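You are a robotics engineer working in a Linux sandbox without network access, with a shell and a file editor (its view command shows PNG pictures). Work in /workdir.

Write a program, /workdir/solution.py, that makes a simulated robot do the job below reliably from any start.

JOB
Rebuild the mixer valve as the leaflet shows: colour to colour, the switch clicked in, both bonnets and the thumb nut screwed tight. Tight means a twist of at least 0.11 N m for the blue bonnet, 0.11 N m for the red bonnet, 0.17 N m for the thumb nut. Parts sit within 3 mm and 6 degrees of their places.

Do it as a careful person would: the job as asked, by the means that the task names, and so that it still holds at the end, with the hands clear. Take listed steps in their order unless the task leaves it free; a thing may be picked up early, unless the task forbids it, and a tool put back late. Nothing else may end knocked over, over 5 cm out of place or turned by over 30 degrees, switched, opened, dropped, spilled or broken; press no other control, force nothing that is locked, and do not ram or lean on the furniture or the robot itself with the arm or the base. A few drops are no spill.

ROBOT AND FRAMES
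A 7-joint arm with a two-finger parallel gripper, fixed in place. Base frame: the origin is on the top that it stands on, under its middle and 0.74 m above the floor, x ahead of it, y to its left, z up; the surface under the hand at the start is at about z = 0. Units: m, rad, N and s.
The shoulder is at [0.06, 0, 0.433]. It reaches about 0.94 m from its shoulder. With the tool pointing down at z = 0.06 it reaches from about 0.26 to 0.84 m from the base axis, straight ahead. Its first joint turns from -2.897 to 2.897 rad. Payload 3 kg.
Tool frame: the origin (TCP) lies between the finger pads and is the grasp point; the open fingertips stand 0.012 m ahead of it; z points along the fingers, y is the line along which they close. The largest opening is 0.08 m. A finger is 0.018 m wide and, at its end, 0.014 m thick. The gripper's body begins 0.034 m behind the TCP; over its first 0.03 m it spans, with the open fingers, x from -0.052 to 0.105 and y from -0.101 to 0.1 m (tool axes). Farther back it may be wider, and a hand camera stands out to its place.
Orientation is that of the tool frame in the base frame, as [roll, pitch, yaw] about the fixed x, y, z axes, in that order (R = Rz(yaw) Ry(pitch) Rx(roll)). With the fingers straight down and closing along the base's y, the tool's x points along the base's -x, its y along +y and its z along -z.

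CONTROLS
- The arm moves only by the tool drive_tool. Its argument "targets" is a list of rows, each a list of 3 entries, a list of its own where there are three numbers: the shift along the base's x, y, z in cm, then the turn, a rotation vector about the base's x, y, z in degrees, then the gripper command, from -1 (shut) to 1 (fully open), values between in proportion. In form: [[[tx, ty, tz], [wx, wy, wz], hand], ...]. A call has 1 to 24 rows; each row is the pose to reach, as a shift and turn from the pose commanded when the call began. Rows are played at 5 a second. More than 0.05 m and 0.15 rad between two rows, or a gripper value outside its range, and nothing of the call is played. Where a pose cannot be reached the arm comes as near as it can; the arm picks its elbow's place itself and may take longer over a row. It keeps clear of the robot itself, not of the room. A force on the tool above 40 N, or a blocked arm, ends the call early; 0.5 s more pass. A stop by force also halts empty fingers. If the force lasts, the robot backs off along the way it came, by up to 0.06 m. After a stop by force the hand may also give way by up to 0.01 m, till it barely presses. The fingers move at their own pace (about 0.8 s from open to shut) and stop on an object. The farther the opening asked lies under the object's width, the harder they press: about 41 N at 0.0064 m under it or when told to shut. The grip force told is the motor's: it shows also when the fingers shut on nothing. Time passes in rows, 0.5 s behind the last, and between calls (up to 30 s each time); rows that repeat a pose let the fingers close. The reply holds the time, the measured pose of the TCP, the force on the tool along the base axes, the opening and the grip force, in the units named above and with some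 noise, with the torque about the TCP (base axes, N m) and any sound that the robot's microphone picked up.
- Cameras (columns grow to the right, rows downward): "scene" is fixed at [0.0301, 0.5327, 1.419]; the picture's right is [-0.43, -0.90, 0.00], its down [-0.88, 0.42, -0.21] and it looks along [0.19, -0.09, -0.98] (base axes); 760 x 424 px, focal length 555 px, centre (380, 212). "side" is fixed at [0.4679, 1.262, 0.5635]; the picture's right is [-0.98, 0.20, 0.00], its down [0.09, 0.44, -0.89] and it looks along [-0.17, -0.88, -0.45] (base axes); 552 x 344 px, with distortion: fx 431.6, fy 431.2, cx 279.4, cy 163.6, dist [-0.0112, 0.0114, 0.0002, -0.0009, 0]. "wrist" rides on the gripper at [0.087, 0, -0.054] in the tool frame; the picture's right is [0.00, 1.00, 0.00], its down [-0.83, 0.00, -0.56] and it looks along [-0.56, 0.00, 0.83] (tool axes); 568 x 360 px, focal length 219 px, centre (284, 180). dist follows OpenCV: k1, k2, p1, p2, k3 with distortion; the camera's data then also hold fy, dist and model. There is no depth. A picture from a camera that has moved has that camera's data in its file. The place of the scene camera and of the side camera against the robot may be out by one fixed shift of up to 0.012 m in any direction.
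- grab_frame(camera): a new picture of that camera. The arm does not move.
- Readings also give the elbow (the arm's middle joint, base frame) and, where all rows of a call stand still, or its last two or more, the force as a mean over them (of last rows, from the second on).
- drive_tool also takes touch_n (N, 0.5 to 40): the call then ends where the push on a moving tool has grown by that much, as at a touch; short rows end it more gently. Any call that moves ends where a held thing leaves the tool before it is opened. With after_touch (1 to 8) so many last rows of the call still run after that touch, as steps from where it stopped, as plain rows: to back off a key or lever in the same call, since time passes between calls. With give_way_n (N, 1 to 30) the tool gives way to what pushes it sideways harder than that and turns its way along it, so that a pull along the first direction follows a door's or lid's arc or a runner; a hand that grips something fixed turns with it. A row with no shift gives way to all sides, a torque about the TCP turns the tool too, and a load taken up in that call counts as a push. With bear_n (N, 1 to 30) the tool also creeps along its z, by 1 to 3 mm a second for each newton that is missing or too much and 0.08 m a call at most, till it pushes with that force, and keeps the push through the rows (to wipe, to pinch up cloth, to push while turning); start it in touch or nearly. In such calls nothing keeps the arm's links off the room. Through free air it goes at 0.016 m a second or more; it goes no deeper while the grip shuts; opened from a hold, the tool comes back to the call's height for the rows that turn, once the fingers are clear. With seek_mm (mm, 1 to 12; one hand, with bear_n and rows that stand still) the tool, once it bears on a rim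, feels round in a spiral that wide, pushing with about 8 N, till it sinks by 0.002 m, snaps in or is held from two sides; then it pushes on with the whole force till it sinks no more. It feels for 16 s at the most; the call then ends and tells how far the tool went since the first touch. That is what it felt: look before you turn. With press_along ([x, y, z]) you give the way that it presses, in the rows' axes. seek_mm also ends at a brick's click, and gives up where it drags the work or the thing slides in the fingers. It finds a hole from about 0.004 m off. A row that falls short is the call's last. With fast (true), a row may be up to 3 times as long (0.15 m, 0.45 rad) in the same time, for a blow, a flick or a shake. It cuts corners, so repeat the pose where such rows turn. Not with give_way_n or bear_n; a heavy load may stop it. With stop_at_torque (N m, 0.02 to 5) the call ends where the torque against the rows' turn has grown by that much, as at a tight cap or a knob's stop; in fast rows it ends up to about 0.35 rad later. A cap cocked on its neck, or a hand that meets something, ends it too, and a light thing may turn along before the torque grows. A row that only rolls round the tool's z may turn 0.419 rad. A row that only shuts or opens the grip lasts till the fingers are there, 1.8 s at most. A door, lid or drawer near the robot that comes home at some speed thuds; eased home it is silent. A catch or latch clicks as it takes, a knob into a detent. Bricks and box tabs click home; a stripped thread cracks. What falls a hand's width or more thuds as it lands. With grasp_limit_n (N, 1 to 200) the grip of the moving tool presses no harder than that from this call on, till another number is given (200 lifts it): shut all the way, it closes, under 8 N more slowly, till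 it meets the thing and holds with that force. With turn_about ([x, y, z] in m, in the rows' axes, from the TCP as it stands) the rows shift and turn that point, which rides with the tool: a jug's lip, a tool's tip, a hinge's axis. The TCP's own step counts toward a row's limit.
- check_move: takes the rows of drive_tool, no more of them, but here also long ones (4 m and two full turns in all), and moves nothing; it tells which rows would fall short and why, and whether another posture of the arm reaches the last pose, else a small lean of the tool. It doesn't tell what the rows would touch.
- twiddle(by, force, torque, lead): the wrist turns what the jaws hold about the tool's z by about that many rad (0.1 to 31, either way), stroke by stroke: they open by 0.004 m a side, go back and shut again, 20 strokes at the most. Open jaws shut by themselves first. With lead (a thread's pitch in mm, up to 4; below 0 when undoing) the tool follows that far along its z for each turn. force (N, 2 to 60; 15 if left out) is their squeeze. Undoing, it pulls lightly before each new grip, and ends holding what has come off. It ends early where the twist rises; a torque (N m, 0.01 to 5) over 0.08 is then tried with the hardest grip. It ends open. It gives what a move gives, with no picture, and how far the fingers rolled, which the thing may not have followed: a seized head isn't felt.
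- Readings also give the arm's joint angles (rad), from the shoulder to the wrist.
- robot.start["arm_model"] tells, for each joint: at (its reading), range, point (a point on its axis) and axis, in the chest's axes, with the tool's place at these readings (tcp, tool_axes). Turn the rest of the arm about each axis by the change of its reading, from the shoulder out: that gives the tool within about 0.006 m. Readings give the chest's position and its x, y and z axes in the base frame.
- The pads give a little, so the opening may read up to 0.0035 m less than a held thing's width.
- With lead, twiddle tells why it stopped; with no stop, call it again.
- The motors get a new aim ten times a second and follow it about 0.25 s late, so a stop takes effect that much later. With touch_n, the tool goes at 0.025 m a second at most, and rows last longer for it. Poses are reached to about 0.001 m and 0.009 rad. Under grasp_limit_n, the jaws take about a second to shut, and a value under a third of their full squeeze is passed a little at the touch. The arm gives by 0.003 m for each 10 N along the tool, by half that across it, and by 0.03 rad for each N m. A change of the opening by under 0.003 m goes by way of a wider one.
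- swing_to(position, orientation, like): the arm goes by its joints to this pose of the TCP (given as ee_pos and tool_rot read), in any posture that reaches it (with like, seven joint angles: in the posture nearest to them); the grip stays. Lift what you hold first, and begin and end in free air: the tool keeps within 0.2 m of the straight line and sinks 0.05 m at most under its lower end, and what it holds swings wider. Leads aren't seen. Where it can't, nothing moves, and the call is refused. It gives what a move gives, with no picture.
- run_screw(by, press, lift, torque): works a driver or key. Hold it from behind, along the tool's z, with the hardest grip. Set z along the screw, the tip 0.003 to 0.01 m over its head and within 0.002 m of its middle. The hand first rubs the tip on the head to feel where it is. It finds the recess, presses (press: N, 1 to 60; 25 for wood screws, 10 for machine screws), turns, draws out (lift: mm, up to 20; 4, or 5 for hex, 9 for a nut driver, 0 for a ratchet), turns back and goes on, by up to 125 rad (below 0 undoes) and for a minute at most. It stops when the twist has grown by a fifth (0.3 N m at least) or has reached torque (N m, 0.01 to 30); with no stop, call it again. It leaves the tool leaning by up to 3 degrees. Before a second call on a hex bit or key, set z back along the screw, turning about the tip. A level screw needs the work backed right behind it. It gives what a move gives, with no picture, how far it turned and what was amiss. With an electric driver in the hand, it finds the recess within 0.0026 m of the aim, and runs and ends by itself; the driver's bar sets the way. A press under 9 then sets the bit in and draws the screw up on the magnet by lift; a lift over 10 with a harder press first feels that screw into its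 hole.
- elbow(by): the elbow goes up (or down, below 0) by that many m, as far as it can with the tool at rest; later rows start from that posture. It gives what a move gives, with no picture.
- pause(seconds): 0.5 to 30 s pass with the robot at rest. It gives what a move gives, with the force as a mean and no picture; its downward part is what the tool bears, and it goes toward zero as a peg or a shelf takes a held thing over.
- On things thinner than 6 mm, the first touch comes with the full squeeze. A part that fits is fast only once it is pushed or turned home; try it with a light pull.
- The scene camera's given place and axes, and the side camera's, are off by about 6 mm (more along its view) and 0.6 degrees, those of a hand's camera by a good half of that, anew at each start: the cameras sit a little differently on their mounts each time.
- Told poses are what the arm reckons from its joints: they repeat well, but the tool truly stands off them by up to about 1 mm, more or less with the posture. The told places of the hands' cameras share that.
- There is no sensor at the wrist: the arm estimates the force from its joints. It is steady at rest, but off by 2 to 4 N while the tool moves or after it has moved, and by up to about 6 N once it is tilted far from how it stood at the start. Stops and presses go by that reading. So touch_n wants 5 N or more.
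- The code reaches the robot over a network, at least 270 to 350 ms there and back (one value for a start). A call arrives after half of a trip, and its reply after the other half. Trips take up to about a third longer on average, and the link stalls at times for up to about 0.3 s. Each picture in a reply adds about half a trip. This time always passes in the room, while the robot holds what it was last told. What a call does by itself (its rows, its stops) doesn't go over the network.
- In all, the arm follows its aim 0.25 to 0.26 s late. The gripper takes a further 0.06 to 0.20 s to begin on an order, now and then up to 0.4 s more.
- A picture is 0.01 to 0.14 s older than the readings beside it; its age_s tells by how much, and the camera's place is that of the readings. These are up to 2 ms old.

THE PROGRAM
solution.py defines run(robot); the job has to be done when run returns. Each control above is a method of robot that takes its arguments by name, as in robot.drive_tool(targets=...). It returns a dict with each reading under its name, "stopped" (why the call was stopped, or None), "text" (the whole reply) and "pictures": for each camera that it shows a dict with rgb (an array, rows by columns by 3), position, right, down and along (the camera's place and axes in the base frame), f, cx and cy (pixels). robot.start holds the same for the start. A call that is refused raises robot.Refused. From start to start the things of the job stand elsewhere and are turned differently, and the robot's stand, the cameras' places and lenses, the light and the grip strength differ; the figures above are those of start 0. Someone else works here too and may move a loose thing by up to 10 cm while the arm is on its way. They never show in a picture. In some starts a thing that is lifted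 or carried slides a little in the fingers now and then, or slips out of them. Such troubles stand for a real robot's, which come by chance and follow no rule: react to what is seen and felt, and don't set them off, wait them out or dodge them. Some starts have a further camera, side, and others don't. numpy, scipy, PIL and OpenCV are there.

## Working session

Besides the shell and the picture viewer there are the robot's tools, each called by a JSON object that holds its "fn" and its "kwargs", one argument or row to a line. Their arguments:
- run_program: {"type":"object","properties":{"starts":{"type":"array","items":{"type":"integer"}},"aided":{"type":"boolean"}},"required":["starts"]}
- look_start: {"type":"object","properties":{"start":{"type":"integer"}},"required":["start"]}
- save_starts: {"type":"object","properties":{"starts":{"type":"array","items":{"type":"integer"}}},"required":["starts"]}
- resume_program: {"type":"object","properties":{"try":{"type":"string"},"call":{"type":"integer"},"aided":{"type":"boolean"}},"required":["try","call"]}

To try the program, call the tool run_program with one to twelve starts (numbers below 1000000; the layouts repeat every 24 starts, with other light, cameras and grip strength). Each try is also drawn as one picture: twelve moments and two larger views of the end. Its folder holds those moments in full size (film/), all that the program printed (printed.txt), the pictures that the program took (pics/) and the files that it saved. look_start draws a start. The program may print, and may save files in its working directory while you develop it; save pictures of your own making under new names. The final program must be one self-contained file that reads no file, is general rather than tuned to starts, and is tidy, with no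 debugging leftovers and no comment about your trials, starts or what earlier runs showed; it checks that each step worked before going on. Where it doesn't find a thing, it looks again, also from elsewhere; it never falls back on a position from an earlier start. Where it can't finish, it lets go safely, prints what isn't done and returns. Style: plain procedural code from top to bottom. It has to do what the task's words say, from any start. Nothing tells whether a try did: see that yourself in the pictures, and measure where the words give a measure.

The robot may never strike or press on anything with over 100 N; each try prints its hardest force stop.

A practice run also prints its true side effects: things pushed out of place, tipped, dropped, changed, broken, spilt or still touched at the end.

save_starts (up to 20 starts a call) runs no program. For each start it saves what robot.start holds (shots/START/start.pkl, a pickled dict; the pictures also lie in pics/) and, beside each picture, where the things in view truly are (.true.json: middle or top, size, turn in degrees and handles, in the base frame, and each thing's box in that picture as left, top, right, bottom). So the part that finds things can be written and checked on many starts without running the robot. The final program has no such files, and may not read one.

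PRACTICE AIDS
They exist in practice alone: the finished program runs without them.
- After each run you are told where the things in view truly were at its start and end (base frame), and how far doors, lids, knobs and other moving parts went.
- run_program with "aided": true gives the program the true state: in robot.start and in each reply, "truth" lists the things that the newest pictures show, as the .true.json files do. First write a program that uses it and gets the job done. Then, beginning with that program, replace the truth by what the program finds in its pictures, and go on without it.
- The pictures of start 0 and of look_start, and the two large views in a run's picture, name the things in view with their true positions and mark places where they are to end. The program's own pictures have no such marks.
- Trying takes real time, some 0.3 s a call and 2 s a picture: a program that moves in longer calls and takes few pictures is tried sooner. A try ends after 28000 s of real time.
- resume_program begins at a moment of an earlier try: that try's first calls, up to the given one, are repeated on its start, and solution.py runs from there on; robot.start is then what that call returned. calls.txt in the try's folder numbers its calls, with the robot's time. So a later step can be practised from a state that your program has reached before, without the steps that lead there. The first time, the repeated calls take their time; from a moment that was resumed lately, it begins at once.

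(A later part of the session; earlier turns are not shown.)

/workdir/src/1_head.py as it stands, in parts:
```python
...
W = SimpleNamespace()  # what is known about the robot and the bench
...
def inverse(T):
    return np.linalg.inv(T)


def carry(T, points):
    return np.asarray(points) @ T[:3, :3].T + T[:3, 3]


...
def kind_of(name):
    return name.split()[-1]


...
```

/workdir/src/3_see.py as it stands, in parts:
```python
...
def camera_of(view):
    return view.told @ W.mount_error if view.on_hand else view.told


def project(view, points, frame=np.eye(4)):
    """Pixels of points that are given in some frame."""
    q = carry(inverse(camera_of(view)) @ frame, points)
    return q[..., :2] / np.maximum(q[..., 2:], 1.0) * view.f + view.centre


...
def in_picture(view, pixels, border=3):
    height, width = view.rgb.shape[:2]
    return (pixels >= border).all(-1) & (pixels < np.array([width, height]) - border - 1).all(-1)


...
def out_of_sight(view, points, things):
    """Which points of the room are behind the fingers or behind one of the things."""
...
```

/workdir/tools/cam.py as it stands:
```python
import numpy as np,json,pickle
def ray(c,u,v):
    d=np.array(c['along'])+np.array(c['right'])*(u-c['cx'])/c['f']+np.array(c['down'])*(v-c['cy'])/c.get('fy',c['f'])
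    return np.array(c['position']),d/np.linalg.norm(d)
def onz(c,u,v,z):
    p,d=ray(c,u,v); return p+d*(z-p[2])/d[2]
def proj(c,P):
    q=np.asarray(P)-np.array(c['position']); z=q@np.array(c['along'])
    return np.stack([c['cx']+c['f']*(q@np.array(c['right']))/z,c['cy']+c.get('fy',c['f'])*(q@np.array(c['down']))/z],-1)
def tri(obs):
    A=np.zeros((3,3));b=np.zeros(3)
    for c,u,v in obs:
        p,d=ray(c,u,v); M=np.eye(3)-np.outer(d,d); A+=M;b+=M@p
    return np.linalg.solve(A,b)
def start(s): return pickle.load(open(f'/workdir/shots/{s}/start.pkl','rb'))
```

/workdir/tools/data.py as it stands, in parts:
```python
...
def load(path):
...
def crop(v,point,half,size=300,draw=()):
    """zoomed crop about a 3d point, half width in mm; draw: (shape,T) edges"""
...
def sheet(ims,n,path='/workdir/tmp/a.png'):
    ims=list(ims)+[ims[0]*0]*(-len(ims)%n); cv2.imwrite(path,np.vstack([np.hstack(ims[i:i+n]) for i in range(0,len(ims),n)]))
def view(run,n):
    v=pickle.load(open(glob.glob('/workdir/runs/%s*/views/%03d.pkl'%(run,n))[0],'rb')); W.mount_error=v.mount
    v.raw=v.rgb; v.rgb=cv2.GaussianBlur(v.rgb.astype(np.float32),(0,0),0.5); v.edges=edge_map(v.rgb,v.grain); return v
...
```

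```bash
cd /workdir && cat tools/data.py tools/fake.py tools/stats.py; ls runs; ls runs/021_start3 | head -50
```

```text
import sys,pickle,glob,time; sys.path[:0]=['/workdir','/workdir/tools']
import solution as S
from solution import *
np.set_printoptions(precision=2,suppress=True,linewidth=170)
NAMES={'ceramic sleeve':'sleeve','white piston':'piston','flow spring':'spring','steel core':'core','brass tube':'tube','steel yoke':'yoke','cola tile':'tile','thumb nut':'nut'}
def load(path):
    d=pickle.load(open(path,'rb'))
    class R: start=d['start']
    begin(R); W.mount_error=d['mount']; W.valve=make_thing('valve',VALVE,d['valve'])
    old=S.spot_leaflet; S.spot_leaflet=lambda v:(d['leaflet'],1); place_leaflet([]); S.spot_leaflet=old
    for v in d['cal']+d['views']: v.rgb=v.rgb.astype(np.float32); v.edges=edge_map(v.rgb,v.grain)
    W.view=d['views'][-1]; W.bench_tint=bench_tint(d['cal'][0])
    T={}
    for t in d['truth']:
        for x in (t['things'] if isinstance(t,dict) else t or []):
            T[(NAMES.get(x['name'],x['name']),tuple(np.round(np.array(x['centre'])*1000)))]=x
    d['true']=[(k[0],np.array(k[1]),np.radians(x['yaw'])) for k,x in T.items()]
    return d
def files(): return sorted(glob.glob('/workdir/runs/*/survey.pkl'),key=lambda p:int(p.split('start')[1].split('/')[0]))
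def bgr(v): return np.ascontiguousarray(v.rgb[...,::-1].clip(0,255).astype(np.uint8))
def crop(v,point,half,size=300,draw=()):
    """zoomed crop about a 3d point, half width in mm; draw: (shape,T) edges"""
    c=project(v,point); depth=carry(inverse(camera_of(v)),point)[2]; k=size/2/(half*v.f/depth)
    M=np.array([[k,0,size/2-k*c[0]],[0,k,size/2-k*c[1]]])
    im=cv2.warpAffine(v.rgb[...,::-1],M,(size,size),flags=cv2.INTER_CUBIC)
    im=(255*(im.clip(0,255)/255)**0.7).astype(np.uint8).copy()
    for shape,T in draw:
        p,_=seen_edges(v,shape,T,[],1.5)
        for u in project(v,p,T): cv2.circle(im,tuple(int(round(a)) for a in M@np.r_[u,1]),1,(255,0,255),-1)
    return im
def sheet(ims,n,path='/workdir/tmp/a.png'):
    ims=list(ims)+[ims[0]*0]*(-len(ims)%n); cv2.imwrite(path,np.vstack([np.hstack(ims[i:i+n]) for i in range(0,len(ims),n)]))
def view(run,n):
    v=pickle.load(open(glob.glob('/workdir/runs/%s*/views/%03d.pkl'%(run,n))[0],'rb')); W.mount_error=v.mount
    v.raw=v.rgb; v.rgb=cv2.GaussianBlur(v.rgb.astype(np.float32),(0,0),0.5); v.edges=edge_map(v.rgb,v.grain); return v
def state(run,tag):
    vars(W).update(pickle.load(open(glob.glob('/workdir/runs/%s*/ck_%s.pkl'%(run,tag))[0],'rb')))
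def tip(v,size=300,half=32,draw=()):
    return crop(v,carry(v.tool,[0,0,18]),half,size,draw)
"""kinematic stand-in for planner tests"""
import sys,pickle; sys.path[:0]=['/workdir','/workdir/tools']
import solution as S
from solution import *
from cam import start
np.set_printoptions(precision=2,suppress=True,linewidth=170)
LAY=pickle.load(open('/workdir/tmp/layouts.pkl','rb'))
class Fake:
    class Refused(Exception): pass
    def __init__(s,n): s.start=start(n); s.q=np.array(s.start['joint angles']); s.swings=0; s.path=0
    def reply(s):
        T=forward(s.q[None])[0][0]
        return {'ee_pos':T[:3,3]/1000,'tool_rot':Rotation.from_matrix(T[:3,:3]).as_euler('xyz'),'joint angles':s.q,'grip_width':W.opening/1000,'contact_force':[0,0,0],'stopped':None,'text':''}
    def swing_to(s,position,orientation,like):
        s.path+=np.abs(np.array(like)-s.q).max(); s.q=np.array(like); s.swings+=1; return s.reply()
    def grab_frame(s,camera):
        C=forward(s.q[None])[0][0]@MOUNT; p=dict(s.start['pictures']['wrist']); p.update(position=C[:3,3]/1000,right=C[:3,0],down=C[:3,1],along=C[:3,2]); return {'pictures':{'wrist':p}}
def setup(n):
    r=Fake(n); begin(r); T,Lf=LAY[n]; W.valve=make_thing('valve',VALVE,T)
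    old=S.spot_leaflet; S.spot_leaflet=lambda v:(Lf,1); place_leaflet([]); S.spot_leaflet=old; look(); return r
import re,glob,sys,numpy as np,collections
np.set_printoptions(precision=2,suppress=True,linewidth=200)
END={'switch':0,'sleeve':0,'core':0,'tube':8,'coil':8,'yoke':28,'tile':0,'piston':22,'spring':21,'bonnet':10,'nut':52}
def vec(l,k=0): return np.array(re.findall(r'\[([-\d. e+]*)\]',l[l.index(']')+1:])[k].split(),float)
R=collections.defaultdict(list)
for f in sorted(sum((glob.glob('/workdir/runs/%s*/dev.txt'%r) for r in sys.argv[1:]),[])):
    cur={}
    for l in open(f):
        if '  between ' in l: cur={'z':float(re.search(r' z (\S+)',l).group(1)),'lower':[],'seek':[],'hand':[]}
        elif ' in hand ' in l and cur: cur['hand'].append(vec(l,1))
        elif '  valve ' in l and cur and not cur['lower']: cur['valve']=vec(l)
        elif '  lower ' in l and cur: cur['lower'].append(vec(l))
        elif '  seek ' in l and cur: cur['seek'].append(vec(l))
        elif '  seat ' in l and cur and cur['lower']:
            cur['seat']=vec(l); cur['match']=float(l.split()[-1]); R[l.split('seat ')[1].split(' [')[0].split()[-1]].append(cur); cur={}
for k,L in R.items():
    a=np.array([(c['z'],c['hand'][-1][2]-c['hand'][0][2],c['valve'][2],c['lower'][-1][2]-END[k],c['lower'][-1][2]-END[k]+c['hand'][0][2]*0+c['hand'][-1][2]-c['hand'][0][2]+c['valve'][2]-c['z']) for c in L])
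    print('%-7s n=%d seeks %d | z,dslide,valve z,touch,raw touch'%(k,len(L),sum(len(c['seek'])>0 for c in L)),a.mean(0),a.std(0))
    s=np.array([c['seat'] for c in L]); print('     seat',s.mean(0),s.std(0),'match',np.sort([c['match'] for c in L])[[0,len(L)//2]], [c['seek'][0][:2] for c in L if c['seek']])
002_start1
004_start0
005_start0
006_start0
007_start7
008_start24
008_start25
008_start26
008_start27
008_start28
008_start29
008_start30
008_start31
008_start32
008_start33
008_start34
008_start35
009_start36
009_start37
009_start38
009_start39
009_start40
009_start41
009_start42
009_start43
009_start44
009_start45
009_start46
009_start47
010_start0
011_start0
012_start0
013_start0
014_start0
015_start0
016_start0
017_start0
018_start0
019_start0
020_start0
021_start1
021_start2
021_start3
021_start4
021_start5
021_start6
022_start2
calls.txt
ck_0.pkl
ck_s.pkl
ck_x.pkl
dev.txt
film
film.png
pics
printed.txt
solution.py
views
```

```bash
cd /workdir && cat runs/021_start3/dev.txt | cut -c1-260 | head -60; echo; sed -n 1,70p runs/021_start4/dev.txt | cut -c1-220
```

```text
[14 22] valve [499.7   21.58  89.95] -179.92 [-0.92 -1.07  0.03  0.12  0.13 -0.1 ] [-0.27 -1.02 -0.76  0.02 -0.23  0.31] 0.671059666877942
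[32 52] survey 16 ['nut'] (4.7, 'yoke')
[59 120] survey 29 [] (12.3, 'nut')
[59 120] missing []
[59 120] clear sleeve
[63 136]   there sleeve [ 0.03 -0.17 -0.03] match 0.75 doubt 1.0
[66 141]   between [-0.08 -0.26  0.21] z -0.25 match 0.70
[67 144]   shut 18.3 29.6 [ 0.8 -1.   2. ]
[68 144]   in hand [ 0.01 -0.15 -0.01] match 0.64 foot [-5.86 -0.15 27.06] axis [24.56  0.  ] | free [-6.58 -0.04 27.05] [26.22 -0.43]
[71 148]   in hand [-0.18  0.12  0.09] match 0.64 foot [-6.03 -0.03 27.15] axis [24.64  0.02] | free [-7.11 -0.19 27.82] [24.74  0.96]
[73 153]   down False [ 0.66 -0.36 -0.32] [0.4 1.1 3. ]
[75 156] clear red coil
[78 163]   there red coil [ 0.49 -0.22 -0.23] match 0.70 doubt 2.2
[81 168]   between [-0.84 -0.05  0.07] z -0.01 match 0.65
[82 170]   shut 29.4 30.4 [-0.3  0.5  2. ]
[83 170]   in hand [-0.39 -0.11  0.04] match 0.68 foot [ 1.37 -0.11 29.3 ] axis [-16.23   0.02] | free [ 1.19 -0.18 29.39] [-15.98   0.35]
[86 175]   in hand [-0.19 -0.09  0.41] match 0.59 foot [ 1.18 -0.2  29.72] axis [-15.93   0.02] | free [ 0.34 -0.2  30.03] [-14.17   0.15]
[88 180]   down False [ 0.12 -0.46 -0.53] [-0.4 -1.5  4.5]
[90 184] == STEP 0 switch
[90 184] restage switch [(7.2, 2.4, array([ 1.17,  0.43, -0.35,  2.97,  0.43,  0.01, -1.49]), array([-0.06, -0.27, -0.96]))]
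[93 190]   there switch [ 0.05  0.66 -0.07] match 0.68 doubt 32.9
[96 195]   between [-0.35 -0.04  0.94] z -1.51 match 0.63
[97 197]   shut 11.4 30.3 [0.4 0.  2.7]
[98 197]   in hand [-0.95  0.4  -0.04] match 0.60 foot [-0.8   0.4  23.94] axis [23.8   0.05] | free [-0.69  0.55 23.74] [24.74 -0.32]
[101 203]   in hand [-0.03 -0.29 -0.09] match 0.56 foot [-0.83  0.11 23.85] axis [23.71  0.03] | free [-1.2   0.91 24.41] [21.82 -2.45]
[103 208]   down False [-0.49 -0.29 -1.93] [ 0.4 -0.6  1.2]
[108 214]   there switch [-1.68 -1.66 -0.11] match 0.65 doubt 2.5
[111 219]   between [-1.27 -0.11  0.99] z -1.16 match 0.63
[112 221]   shut 11.1 30.4 [ 0.1 -0.7  0.8]
[113 221]   in hand [-0.58 -0.18  0.05] match 0.55 foot [-1.9  -0.18 24.53] axis [0.25 0.  ] | free [-2.76  0.66 25.08] [ 0.99 -0.21]
[114 224]   plans [(0, 3.7, 5.0), (1, 3.5, 4.5)]
[116 228]     ! thud  thud 
[116 228] TROUBLE the switch slipped out of the fingers
[117 229]     ! None  stopped in row 1: the held thing left the tool; the commande
[168 316] TROUBLE the switch is not to be found
[219 409] TROUBLE the switch is not to be found
[270 503] TROUBLE the switch is not to be found
[293 548]   found switch [-263.02  259.33 -141.91] 12.404396208305837
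[296 556]   there switch [-1.25 -1.98 -0.01] match 0.33 doubt 46.0
[299 561]   between [-0.18 -0.59  0.61] z -1.14 match 0.33
[300 563]   shut 0.0 23.2 [ 0.  -1.5  1.7]
[301 564] TROUBLE the switch was not between the fingers
[349 650] TROUBLE the switch is not to be found
[349 650] Traceback (most recent call last):
  File "solution.py", line 1410, in run
    persist(fit_part,STEPS[k]); show_truth(W,dev,STEPS[k].name)
    ~~~~~~~^^^^^^^^^^^^^^^^^^^
  File "solution.py", line 1378, in persist
    raise last
  File "solution.py", line 1371, in persist
    find_again(W.lost[0])
    ~~~~~~~~~~^^^^^^^^^^^
  File "solution.py", line 1211, in find_again
    raise Trouble(f"the {part.name} is not to be found")
<run_path>.Trouble: the switch is not to be found


[14 23] valve [399.78 121.45  89.32] -179.94 [ 1.34  0.01 -1.56 -0.12 -0.06  0.21] [ 1.77  0.13 -0.98  0.19 -0.23 -0.08] 0.7101961408021705
[34 52] survey 17 ['core'] (4.5, 'nut')
[64 130] survey 30 [] (13.6, 'core')
[64 130] missing []
[64 130] clear red bonnet
[67 147]   there red bonnet [-0.28 -0.51 -0.04] match 0.59 doubt 2.5
[70 152]   between [-0.55  0.13 -0.28] z -1.10 match 0.55
[71 153]   shut 26.9 26.4 [-0.6 -0.9 -0.2]
[72 153]   in hand [-0.3  -0.04  0.02] match 0.50 foot [-10.53  -0.04  35.72] axis [31.43 -0.01] | free [-12.2    0.12  37.01] [34.28  0.82]
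[75 158]   in hand [-1.37  0.07  2.86] match 0.51 foot [-11.89   0.03  38.58] axis [31.54 -0.  ] | free [-12.1   -0.01  37.99] [32.97  0.54]
[77 164]   down False [-0.34 -0.12 -2.  ] [-0.2 -0.2 -0.5]
[79 167] clear red coil
[83 177]   there red coil [ 0.22  0.19 -0.12] match 0.66 doubt 5.9
[86 182]   between [-0.45  0.41  0.76] z -0.59 match 0.59
[87 183]   shut 29.0 25.9 [ 0.7 -1.7  2.9]
[88 183]   in hand [-0.08  0.14  0.02] match 0.59 foot [ 9.61  0.14 27.5 ] axis [-47.72   0.  ] | free [ 9.55  0.09 27.97] [-50.14   0.87]
[91 188]   in hand [-0.06  0.19 -0.13] match 0.68 foot [ 9.55  0.33 27.37] axis [-47.68   0.01] | free [ 9.6   0.42 27.81] [-50.4  -0.2]
[93 193]   down False [ 0.25 -0.18 -0.39] [-0.6 -1.2 -0.3]
[95 196] == STEP 0 switch
[95 196] restage switch [(9.0, 6.9, array([ 0.83,  0.45, -0.27,  2.72,  0.67,  0.61, -0.18]), array([-0.53, -0.04, -0.85]))]
[99 207]   there switch [ 0.49  0.09 -0.06] match 0.74 doubt 8.1
[102 212]   between [-0.59 -0.35  0.85] z -2.53 match 0.69
[103 214]   shut 27.400000000000002 26.5 [1.3 0.1 1. ]
[104 214]   in hand [0.02 0.1  0.03] match 0.59 foot [-9.74  0.1  20.79] axis [52.79  0.01] | free [-12.46  -0.19  23.13] [51.38  1.09]
[108 220]   in hand [-0.05  0.    0.02] match 0.60 foot [-9.79  0.11 20.8 ] axis [52.74 -0.01] | free [-12.28  -0.02  23.06] [50.91 -0.54]
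[110 225]   down False [ 0.42  0.33 -1.83] [-0.5  0.  -0.4]
[115 232]   there switch [ 0.27 -0.2  -0.09] match 0.68 doubt 25.2
[118 236]   between [-1.42 -0.11  0.98] z -1.28 match 0.69
[119 238]   shut 11.299999999999999 26.4 [-1.4 -0.9 -1.4]
[120 238]   in hand [-0.03 -0.17 -0.04] match 0.54 foot [-1.4  -0.17 24.44] axis [ 0.12 -0.01] | free [-2.21 -0.15 25.74] [-2.31 -2.29]
[121 241]   plans [(1, 3.3, 4.0), (0, 3.5, 0.8)]
[124 245]   in hand [0.01 0.11 0.02] match 0.51 foot [-1.39 -0.06 24.46] axis [ 0.13 -0.01] | free [-2.4  -0.3  25.94] [-1.51 -1.1 ]
[124 245]   valve [ 0.16 -0.33 -1.1  -0.28] match 0.62
[126 249]   lower switch False [-0.79 -0.19  2.97] [ 0.1 -1.8 -0.8]
[127 251]     ! snap  snap 
[127 251]   click True -2.0 [-1.8 -2.8 -0.1]
[130 254]   valve [ 0.15 -0.17 -0.78 -0.16] match 0.63
[130 254]   seat switch [ 0.09 -0.29 -0.81 -1.16  5.04 -0.11] match 0.61
[131 256]   truth []
[131 256] == STEP 1 sleeve
[135 261]   there sleeve [ 0.95 -0.53 -0.11] match 0.75 doubt 1.8
[138 266]   between [-0.09  0.04  0.41] z -0.22 match 0.68
[139 268]   shut 17.9 26.0 [-0.5 -1.  -2. ]
[140 268]   in hand [-0.18  0.06 -0.02] match 0.62 foot [-0.11  0.06 28.39] axis [-0.18  0.01] | free [-1.33 -0.01 29.98] [-2.54  0.57]
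[141 270]   plans [(7, 5.8, 7.6), (6, 5.8, 7.6), (5, 5.8, 7.5), (8, 5.8, 7.4)]
[145 275]   in hand [-0.06 -0.02  0.72] match 0.59 foot [-0.16  0.04 29.11] axis [-0.05 -0.01] | free [-0.9   0.06 29.26] [ 1.67 -1.19]
[145 275]   valve [-0.12  0.18 -0.11 -0.09] match 0.61
[147 280]     ! None  stopped in row 13: the force on the tool changed by as much 
[147 280]   lower sleeve True [-0.02  0.54  0.15] [-0.9  1.2 -0.2]
[150 283]   valve [-0.07  0.24 -0.29 -0.1 ] match 0.60
[150 283]   seat sleeve [-0.06 -0.56 -0.52  0.12 -1.08  0.  ] match 0.74
[151 285]   truth [(array([ 16.7, -57.6,  15.7]), 0)]
[151 285] == STEP 2 sleeve
[154 288]   there sleeve [ 0.34  0.08 -0.18] match 0.70 doubt 1.2
[157 293]   between [-1.05 -0.22  0.73] z -1.43 match 0.67
[158 295]   shut 18.2 26.2 [-0.4 -0.6 -0.4]
[159 295]   in hand [-0.31  0.19  0.03] match 0.58 foot [-1.39  0.19 28.76] axis [0.07 0.01] | free [-1.67  0.14 29.11] [-1.31 -0.17]
[160 297]   plans [(5, 6.2, 9.1), (6, 6.2, 9.0), (4, 6.2, 9.0), (7, 6.2, 8.8)]
[164 302]   in hand [-0.02 -0.13  0.47] match 0.68 foot [-1.41  0.06 29.23] axis [0.15 0.03] | free [-1.5  -0.03 28.89] [1.74 0.46]
[164 302]   valve [-0.41  0.43 -0.34  0.01] match 0.59
[166 306]     ! None  stopped in row 5: the force on the tool changed by as much a
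[166 306]   lower sleeve True [ 0.35 -0.06 10.51] [-2.2 -0.8 -0.6]
[167 313]     ! None  stopped in row 4: it sank and bears again, or is held from t
[167 313]   seek [-0.24  0.81 -0.68] [-1.3 -0.9 -1.1] ['stopped in row 4: it sank and bears again, or is held from two sides; the commanded pose is now the measured one']
[168 314]     ! None  stopped in row 4: the force on the tool changed by as much a
[168 314]   lower sleeve True [-0.19 -0.12 -0.79] [-1.9  0.4  2.4]
[171 317]   valve [ 0.01  0.14 -0.21 -0.07] match 0.58
[171 317]   seat sleeve [ 0.02 -0.63 -0.93  0.23 -0.35  0.  ] match 0.71
[172 319]   truth [(array([ 16.7, -57.6,  15.7]), 0), (array([-17.3, -99.5,  15.7]), 0)]
[172 319] == STEP 3 piston
```

View /workdir/runs/021_start4/film.png

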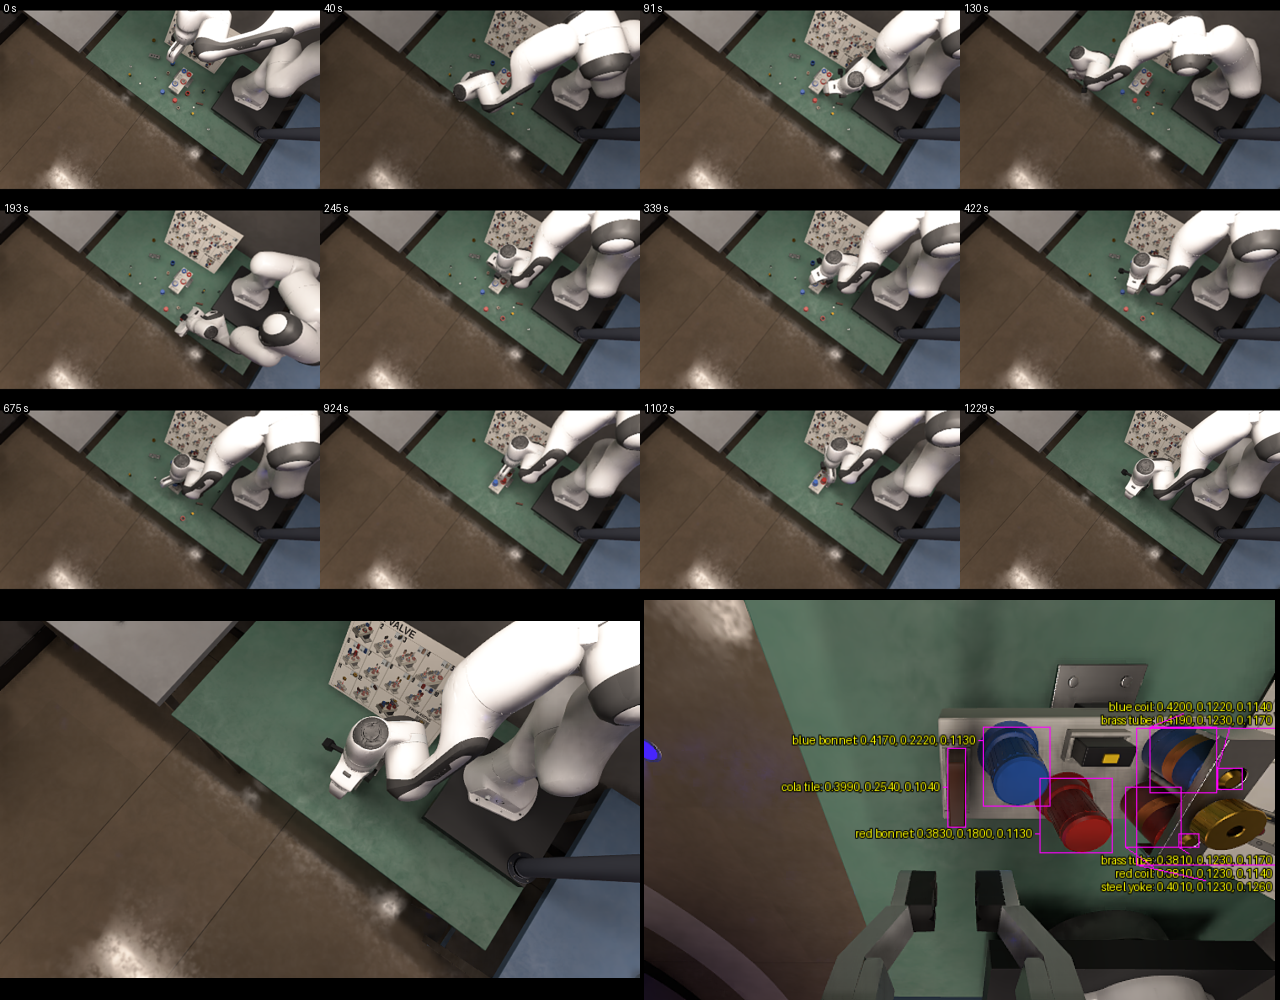

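```bash
cd /workdir && cat > tmp/t18.py <<'E'
import sys; sys.path.insert(0,'/workdir/tools')
from data import *
run=sys.argv[1]
for d in sorted(glob.glob('runs/%s_start*'%run)):
    first=None; out=[]
    for f in sorted(glob.glob(d+'/views/*.pkl'),key=lambda f:int(f.split('/')[-1][:-4])):
        v=pickle.load(open(f,'rb'))
        t=v.truth['things'] if isinstance(v.truth,dict) else v.truth or []
        near=[(np.linalg.norm(carry(inverse(v.tool),np.array(x['centre'])*1000)),x) for x in t]
        near=[x for dd,x in sorted(near,key=lambda a:a[0]) if dd<30]
        if v.held is None:
            first=(carry(inverse(v.tool),np.array(near[0]['centre'])*1000),near[0]['tilt']) if near and v.width<32 else None
        elif first is not None and near:
            c=carry(inverse(v.tool),np.array(near[0]['centre'])*1000)
            out.append('%s%s/%d'%(v.held[:8],(c-first[0]).round(0).astype(int),near[0]['tilt']))
    print(d,' '.join(out))
E
python3 tmp/t18.py 021
```

```text
runs/021_start1 red coil[0 0 0]/0 sleeve[ 0 -1  0]/0 sleeve[0 0 0]/0 piston[ 1 -1  0]/0 piston[1 0 0]/0 spring[0 0 0]/0 spring[0 0 0]/0 spring[0 1 1]/1 red bonn[0 1 0]/1 blue bon[0 0 0]/0 core[ 1 -1  0]/0 core[ 0 -1  0]/0 tube[-1  0  1]/0 tube[1 1 0]/0 tube[0 1 0]/0 red coil[0 0 2]/0 blue coi[0 0 0]/0 yoke[-1  1  0]/0 nut[ 1  1 -1]/0 nut[0 0 0]/0 tile[ 0 -1  0]/0 tile[0 1 0]/0
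runs/021_start2 red coil[1 0 0]/0 sleeve[0 0 0]/0 sleeve[0 0 0]/0 piston[0 1 1]/0 piston[0 0 0]/0 piston[0 0 0]/0 spring[-1  0  0]/1 spring[0 0 0]/0 red bonn[0 0 0]/0 blue bon[0 0 0]/0 core[0 0 0]/0 core[0 0 0]/1 tube[0 1 0]/0 tube[0 0 0]/1 tube[ 1 -1  0]/1 red coil[1 1 0]/1 blue coi[0 0 0]/0 yoke[0 0 1]/0 nut[-1 -1  0]/0 nut[ 0 -1  0]/0 tile[-1  0 -1]/0 tile[-1  0  1]/0
runs/021_start3 sleeve[ 0 -1 -1]/0 red coil[-1  0  0]/0
runs/021_start4 red bonn[0 1 1]/0 red coil[0 0 0]/1 sleeve[0 0 0]/0 sleeve[-1  0  0]/0 piston[1 0 0]/0 piston[-1  0  0]/0 spring[0 1 0]/0 spring[0 1 0]/0 red bonn[-1  1  0]/1 blue bon[0 0 0]/0 core[0 0 0]/1 core[ 0 -1  0]/1 core[ 0  0 -1]/0 tube[ 0 -1  0]/0 tube[0 0 1]/1 red coil[0 0 0]/1 blue coi[0 1 0]/0 yoke[1 0 1]/0 tile[ 1 -1  0]/0 tile[-1 -1  2]/4
runs/021_start5 sleeve[0 0 0]/1 blue coi[1 0 1]/0 red coil[ 0 -1 -1]/2 sleeve[1 0 0]/0 sleeve[0 1 0]/0 piston[0 0 0]/0 piston[0 0 0]/0 spring[ 1  0 -1]/0 spring[0 0 0]/0 spring[ 0  1 -1]/0 red bonn[0 0 0]/0 blue bon[0 0 0]/0 core[0 0 0]/0 core[0 0 0]/0 core[-1  0  0]/1 tube[ 0 -1  0]/0 tube[ 0 -1  0]/0 tube[0 1 0]/1 red coil[0 0 1]/0 blue coi[1 0 0]/0 yoke[0 0 0]/1 yoke[1 0 1]/0 tile[ 1 -2  0]/0
runs/021_start6 red coil[-1  0  0]/0 red bonn[0 0 0]/0 blue bon[ 0 -1  0]/0 sleeve[ 0 -1  0]/0 sleeve[-1  0  0]/0 piston[0 0 0]/0 piston[ 0 -1  0]/1 spring[-1 -1  0]/0 spring[ 0 -1  0]/0 red bonn[ 0 -1  0]/0 blue bon[0 0 0]/0 core[0 0 0]/0 core[0 0 0]/1 tube[0 0 0]/0 tube[0 1 1]/0 tube[-1  0  0]/0 red coil[ 0 -1  0]/0 blue coi[-1 -1  0]/0 yoke[-1  0  0]/0 tile[1 0 0]/0 tile[-1  0  0]/0
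```

```bash
cd /workdir && grep -h -A12 "lower red bonnet" runs/021_start4/dev.txt | cut -c1-420 | head -16; grep -h -A22 "lower nut" runs/021_start4/dev.txt | cut -c1-420 | head -26;  grep -h -A14 "lower nut" runs/021_start6/dev.txt | cut -c1-420 | head -16; cat runs/021_start4/printed.txt | cut -c1-300
```

```text
[258 453]   lower red bonnet True [-0.22  0.36 10.39] [ 0.6 -0.5 -0.9]
[260 461]   twiddle False [0.74 0.41] down 0.44 [ 0.3 -1.9 -0.1] 41.9 ['fingers rolled: 2.496', 'strokes: 2']
[263 504]   twiddle False [-0.24  0.21] down 2.70 [ 0.  -0.6 -0.8] 41.4 ['fingers rolled: 10.001', 'strokes: 5']
[265 542]     ! None  the twist at the wrist rose to the torque asked for
[266 542]   twiddle True [-0.2 -0.1] down 4.69 [ 0.  -0.1 -0.5] 41.4 ['fingers rolled: 6.196', 'strokes: 5', 'stopped: the twist at the wrist rose to the torque asked for']
[273 553]   torque probe [-0.04, 0.32, 0.44, 0.51, 0.32, 0.03]
[275 554]   valve [-0.23  0.03 -0.07 -0.09] match 0.64
[275 554]   seat red bonnet [-0.42  0.92 -1.33  3.74  0.15  0.  ] match 0.65
[276 556]   truth [(array([ 16.7, -58.6,  23.7]), 0)]
[276 556] == STEP 8 blue bonnet
[280 561]   there blue bonnet [ 0.3  -2.91  0.06] match 0.50 doubt 14.9
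[283 566]   between [-0.96  0.17  0.93] z 0.34 match 0.44
[284 568]   shut 26.9 26.2 [ 0.4 -0.8 -2.3]
[477 958]   lower nut True [-0.05  0.59 51.25] [-0.6 -1.1 -0.4]
[479 966]   twiddle False [ 0.43 -0.66] down 0.21 [-0.7 -0.6 -0.7] 38.199999999999996 ['fingers rolled: 2.496', 'strokes: 2']
[482 1010]   twiddle False [ 0.55 -1.19] down 2.11 [ 0.  -0.8 -1.7] 38.0 ['fingers rolled: 10.001', 'strokes: 5']
[485 1052]   twiddle False [ 0.7  -0.94] down 3.05 [-1.1 -0.6  0.4] 38.0 ['fingers rolled: 10.001', 'strokes: 4']
[488 1102]   twiddle False [ 0.34 -0.92] down 4.57 [-2.6  0.8  0. ] 38.0 ['fingers rolled: 10.001', 'strokes: 5']
[490 1140]     ! None  the twist at the wrist rose to the torque asked for
[491 1140]   twiddle True [ 0.65 -0.94] down 5.41 [-0.7 -0.4 -0.4] 37.699999999999996 ['fingers rolled: 5.271', 'strokes: 5', 'stopped: the twist at the wrist rose to the torque asked for']
[498 1150]   torque probe [0.08, 0.35, 0.23, 0.35, 0.36, 0.07]
[500 1152]   valve [-0.02  0.14 -0.36 -0.07] match 0.69
[500 1152]   seat nut [-0.32 -0.18 -1.12  1.94 -0.88  0.  ] match 0.75
[501 1154]   truth []
[501 1154] == STEP 17 tile
[501 1154] restage tile [(8.9, 8.5, array([ 0.91,  0.38, -0.02,  2.73,  0.52,  0.5 ,  0.02]), array([-0.43, -0.16, -0.89]))]
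[505 1161]   there tile [ 0.21  0.04 -0.04] match 0.82 doubt 3.1
[508 1166]   between [-0.83 -0.33  1.25] z -1.37 match 0.75
[509 1168]   shut 9.700000000000001 26.1 [-0.2 -0.5 -1.4]
[510 1168]   in hand [ 0.15  0.02 -0.  ] match 0.71 foot [-3.75  0.02 26.87] axis [45.15  0.03] | free [-3.74 -0.35 27.43] [44.02  1.13]
[513 1172]   in hand [-0.38  0.    0.66] match 0.83 foot [-4.13  0.02 27.52] axis [45.12  0.04] | free [-5.53 -0.06 28.04] [46.84  0.13]
[515 1177]   down False [-0.81 -0.41 -1.18] [-0.6 -1.9 -1.4]
[520 1184]   there tile [-0.84 -0.3  -0.14] match 0.87 doubt 1.4
[523 1189]   between [-0.84  0.13  2.3 ] z -1.79 match 0.89
[524 1190]   shut 9.4 25.8 [ 0.1 -0.3  0. ]
[525 1190]   in hand [-0.24  0.02 -0.02] match 0.75 foot [ 7.84  0.02 27.5 ] axis [ 0.01 -0.01] | free [ 7.17 -0.36 27.97] [2.33 0.21]
[475 976]   lower nut True [ 0.27  0.16 50.69] [ 0.1  2.  -0.1]
[477 984]   twiddle False [-0.72 -0.23] down 0.44 [-0.1  0.  -1. ] 37.8 ['fingers rolled: 2.496', 'strokes: 2']
[480 1029]   twiddle False [-0.37 -0.02] down 1.95 [-0.3  1.4 -0.3] 37.8 ['fingers rolled: 10.001', 'strokes: 5']
[483 1073]   twiddle False [-0.52  0.6 ] down 3.88 [-0.8  0.3 -0.6] 37.8 ['fingers rolled: 10.001', 'strokes: 5']
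[486 1116]   twiddle False [-0.4  -0.14] down 6.00 [0.6 1.6 0.1] 37.8 ['fingers rolled: 10.001', 'strokes: 4']
[489 1159]   twiddle False [1.06 2.38] down 6.37 [ 0.6  2.3 -1.5] 38.1 ['fingers rolled: 10.001', 'strokes: 4']
[491 1201]     ! None  the twist at the wrist rose to the torque asked for
[492 1201]   twiddle True [-0.55 -0.41] down 5.71 [ 0.3  1.7 -1.3] 37.8 ['fingers rolled: 5.707', 'strokes: 4', 'stopped: the twist at the wrist rose to the torque asked for']
[499 1211]   torque probe [-0.12, 0.27, 0.23, 0.35, 0.25, -0.1]
[501 1213]   valve [ 0.2  -0.23 -0.95 -0.36] match 0.55
[501 1213]   seat nut [ 0.09 -0.27 -0.16  0.91  1.17  0.  ] match 0.54
[502 1215]   truth []
[502 1215] == STEP 17 tile
[502 1215] restage tile [(8.7, 6.9, array([ 0.  ,  0.59, -0.01,  2.68, -0.41,  0.78,  0.06]), array([-0.73, -0.29, -0.62]))]
[506 1222]   there tile [ 0.72 -0.   -0.01] match 0.41 doubt 25.4
done True
```

```bash
cd /workdir && cat > tmp/t19.py <<'E'
import sys; sys.path.insert(0,'/workdir/tools')
from data import *
ims=[]
for run in ('021_start4','021_start5'):
    seen={}
    fs=sorted(int(f.split('/')[-1][:-4]) for f in glob.glob('runs/%s/views/*.pkl'%run))
    for a,b,c in zip(fs,fs[1:],fs[2:]):
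        v=pickle.load(open('runs/%s/views/%03d.pkl'%(run,c),'rb'))
        if v.held and abs(v.grip[2,2])>0.99: seen[kind_of(v.held)]=a
    for k,n in seen.items():
        v=view(run,n); ims.append(crop(v,carry(v.tool,[0,0,12]),28,256))
sheet(ims,6)
E
python3 tmp/t19.py
```

```text
(no output)
```

View /workdir/tmp/a.png

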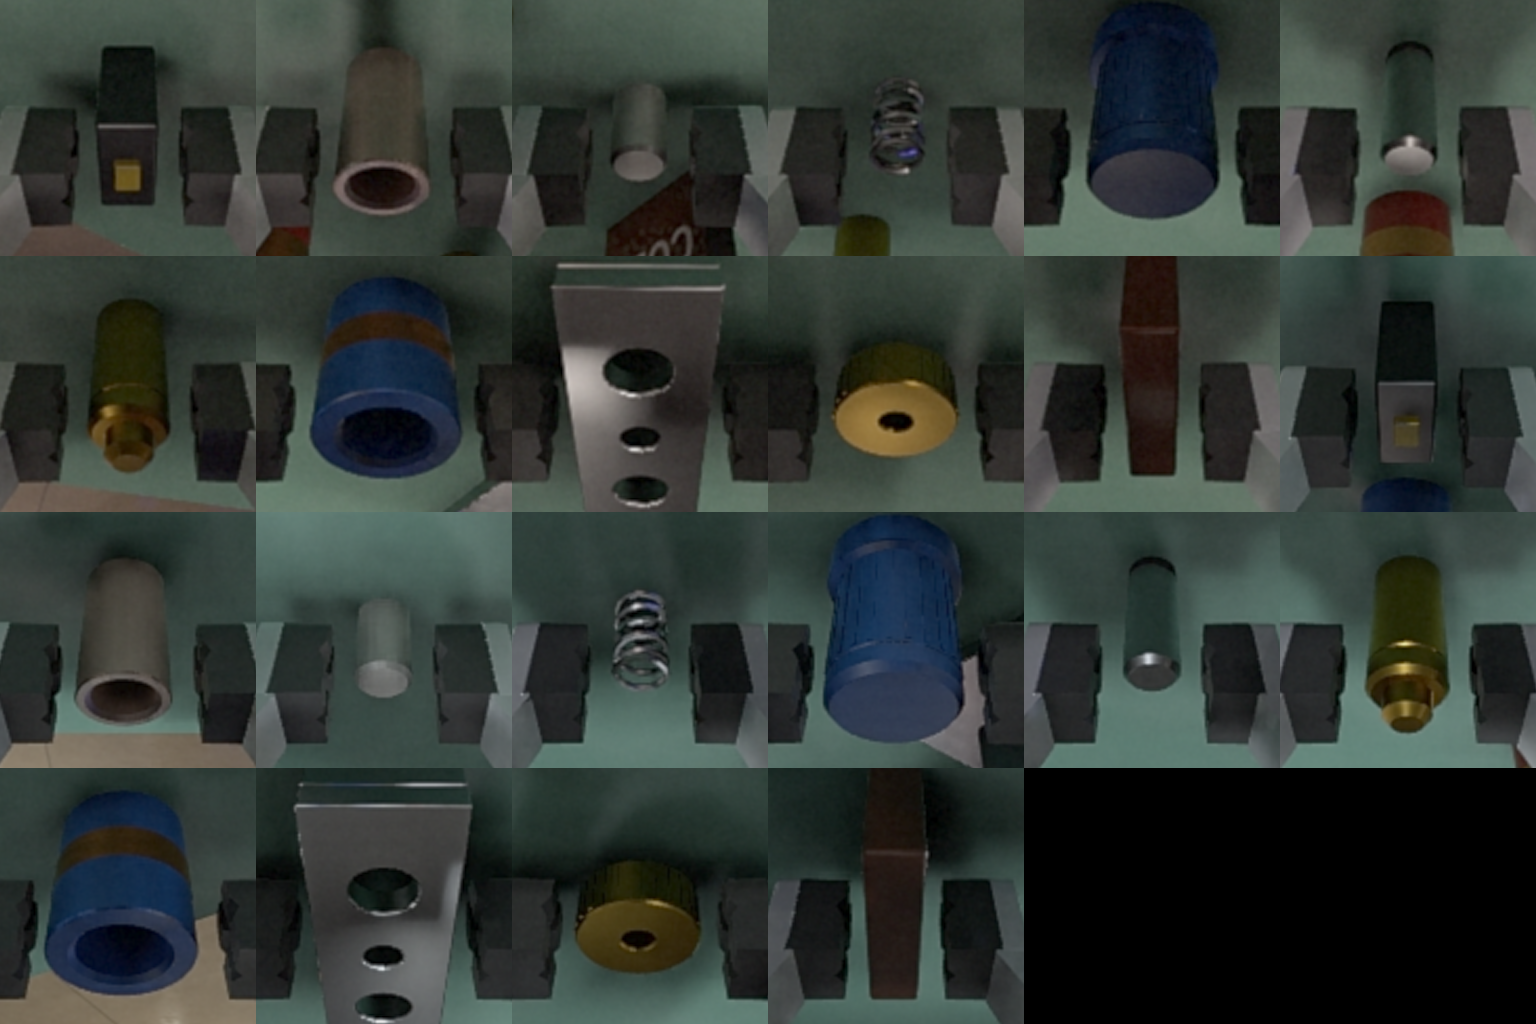

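```bash
cd /workdir && cat > tmp/t20.py <<'E'
import sys; sys.path.insert(0,'/workdir/tools')
from data import *
best={'white piston':[],'steel core':[],'cola tile':[],'ceramic sleeve':[]}
for f in glob.glob('runs/021_start*/views/*.pkl'):
    v=pickle.load(open(f,'rb')); W.mount_error=v.mount
    t=v.truth['things'] if isinstance(v.truth,dict) else v.truth or []
    for x in t:
        if x['name'] in best and x['centre'][2]<0.03:
            c=np.array(x['centre'])*1000; e=camera_of(v)[:3,3]-c; d=np.linalg.norm(e); side=np.hypot(*e[:2])/d
            if x['name']=='cola tile': side=abs(e@[-np.sin(np.radians(x['yaw'])),np.cos(np.radians(x['yaw'])),0])/d
            if in_picture(v,project(v,c),30) and not out_of_sight(v,c[None],[])[0]: best[x['name']].append((side**2/carry(inverse(camera_of(v)),c)[2],f,c))
ims=[]
for k,L in best.items():
    for s,f,c in sorted(L,key=lambda a:-a[0])[:12:2]:
        v=view(f.split('/')[1],int(f.split('/')[-1][:-4])); ims.append(crop(v,c,{'white piston':15,'cola tile':28}.get(k,22),256))
sheet(ims,6)
E
python3 tmp/t20.py
```

```text
(no output)
```

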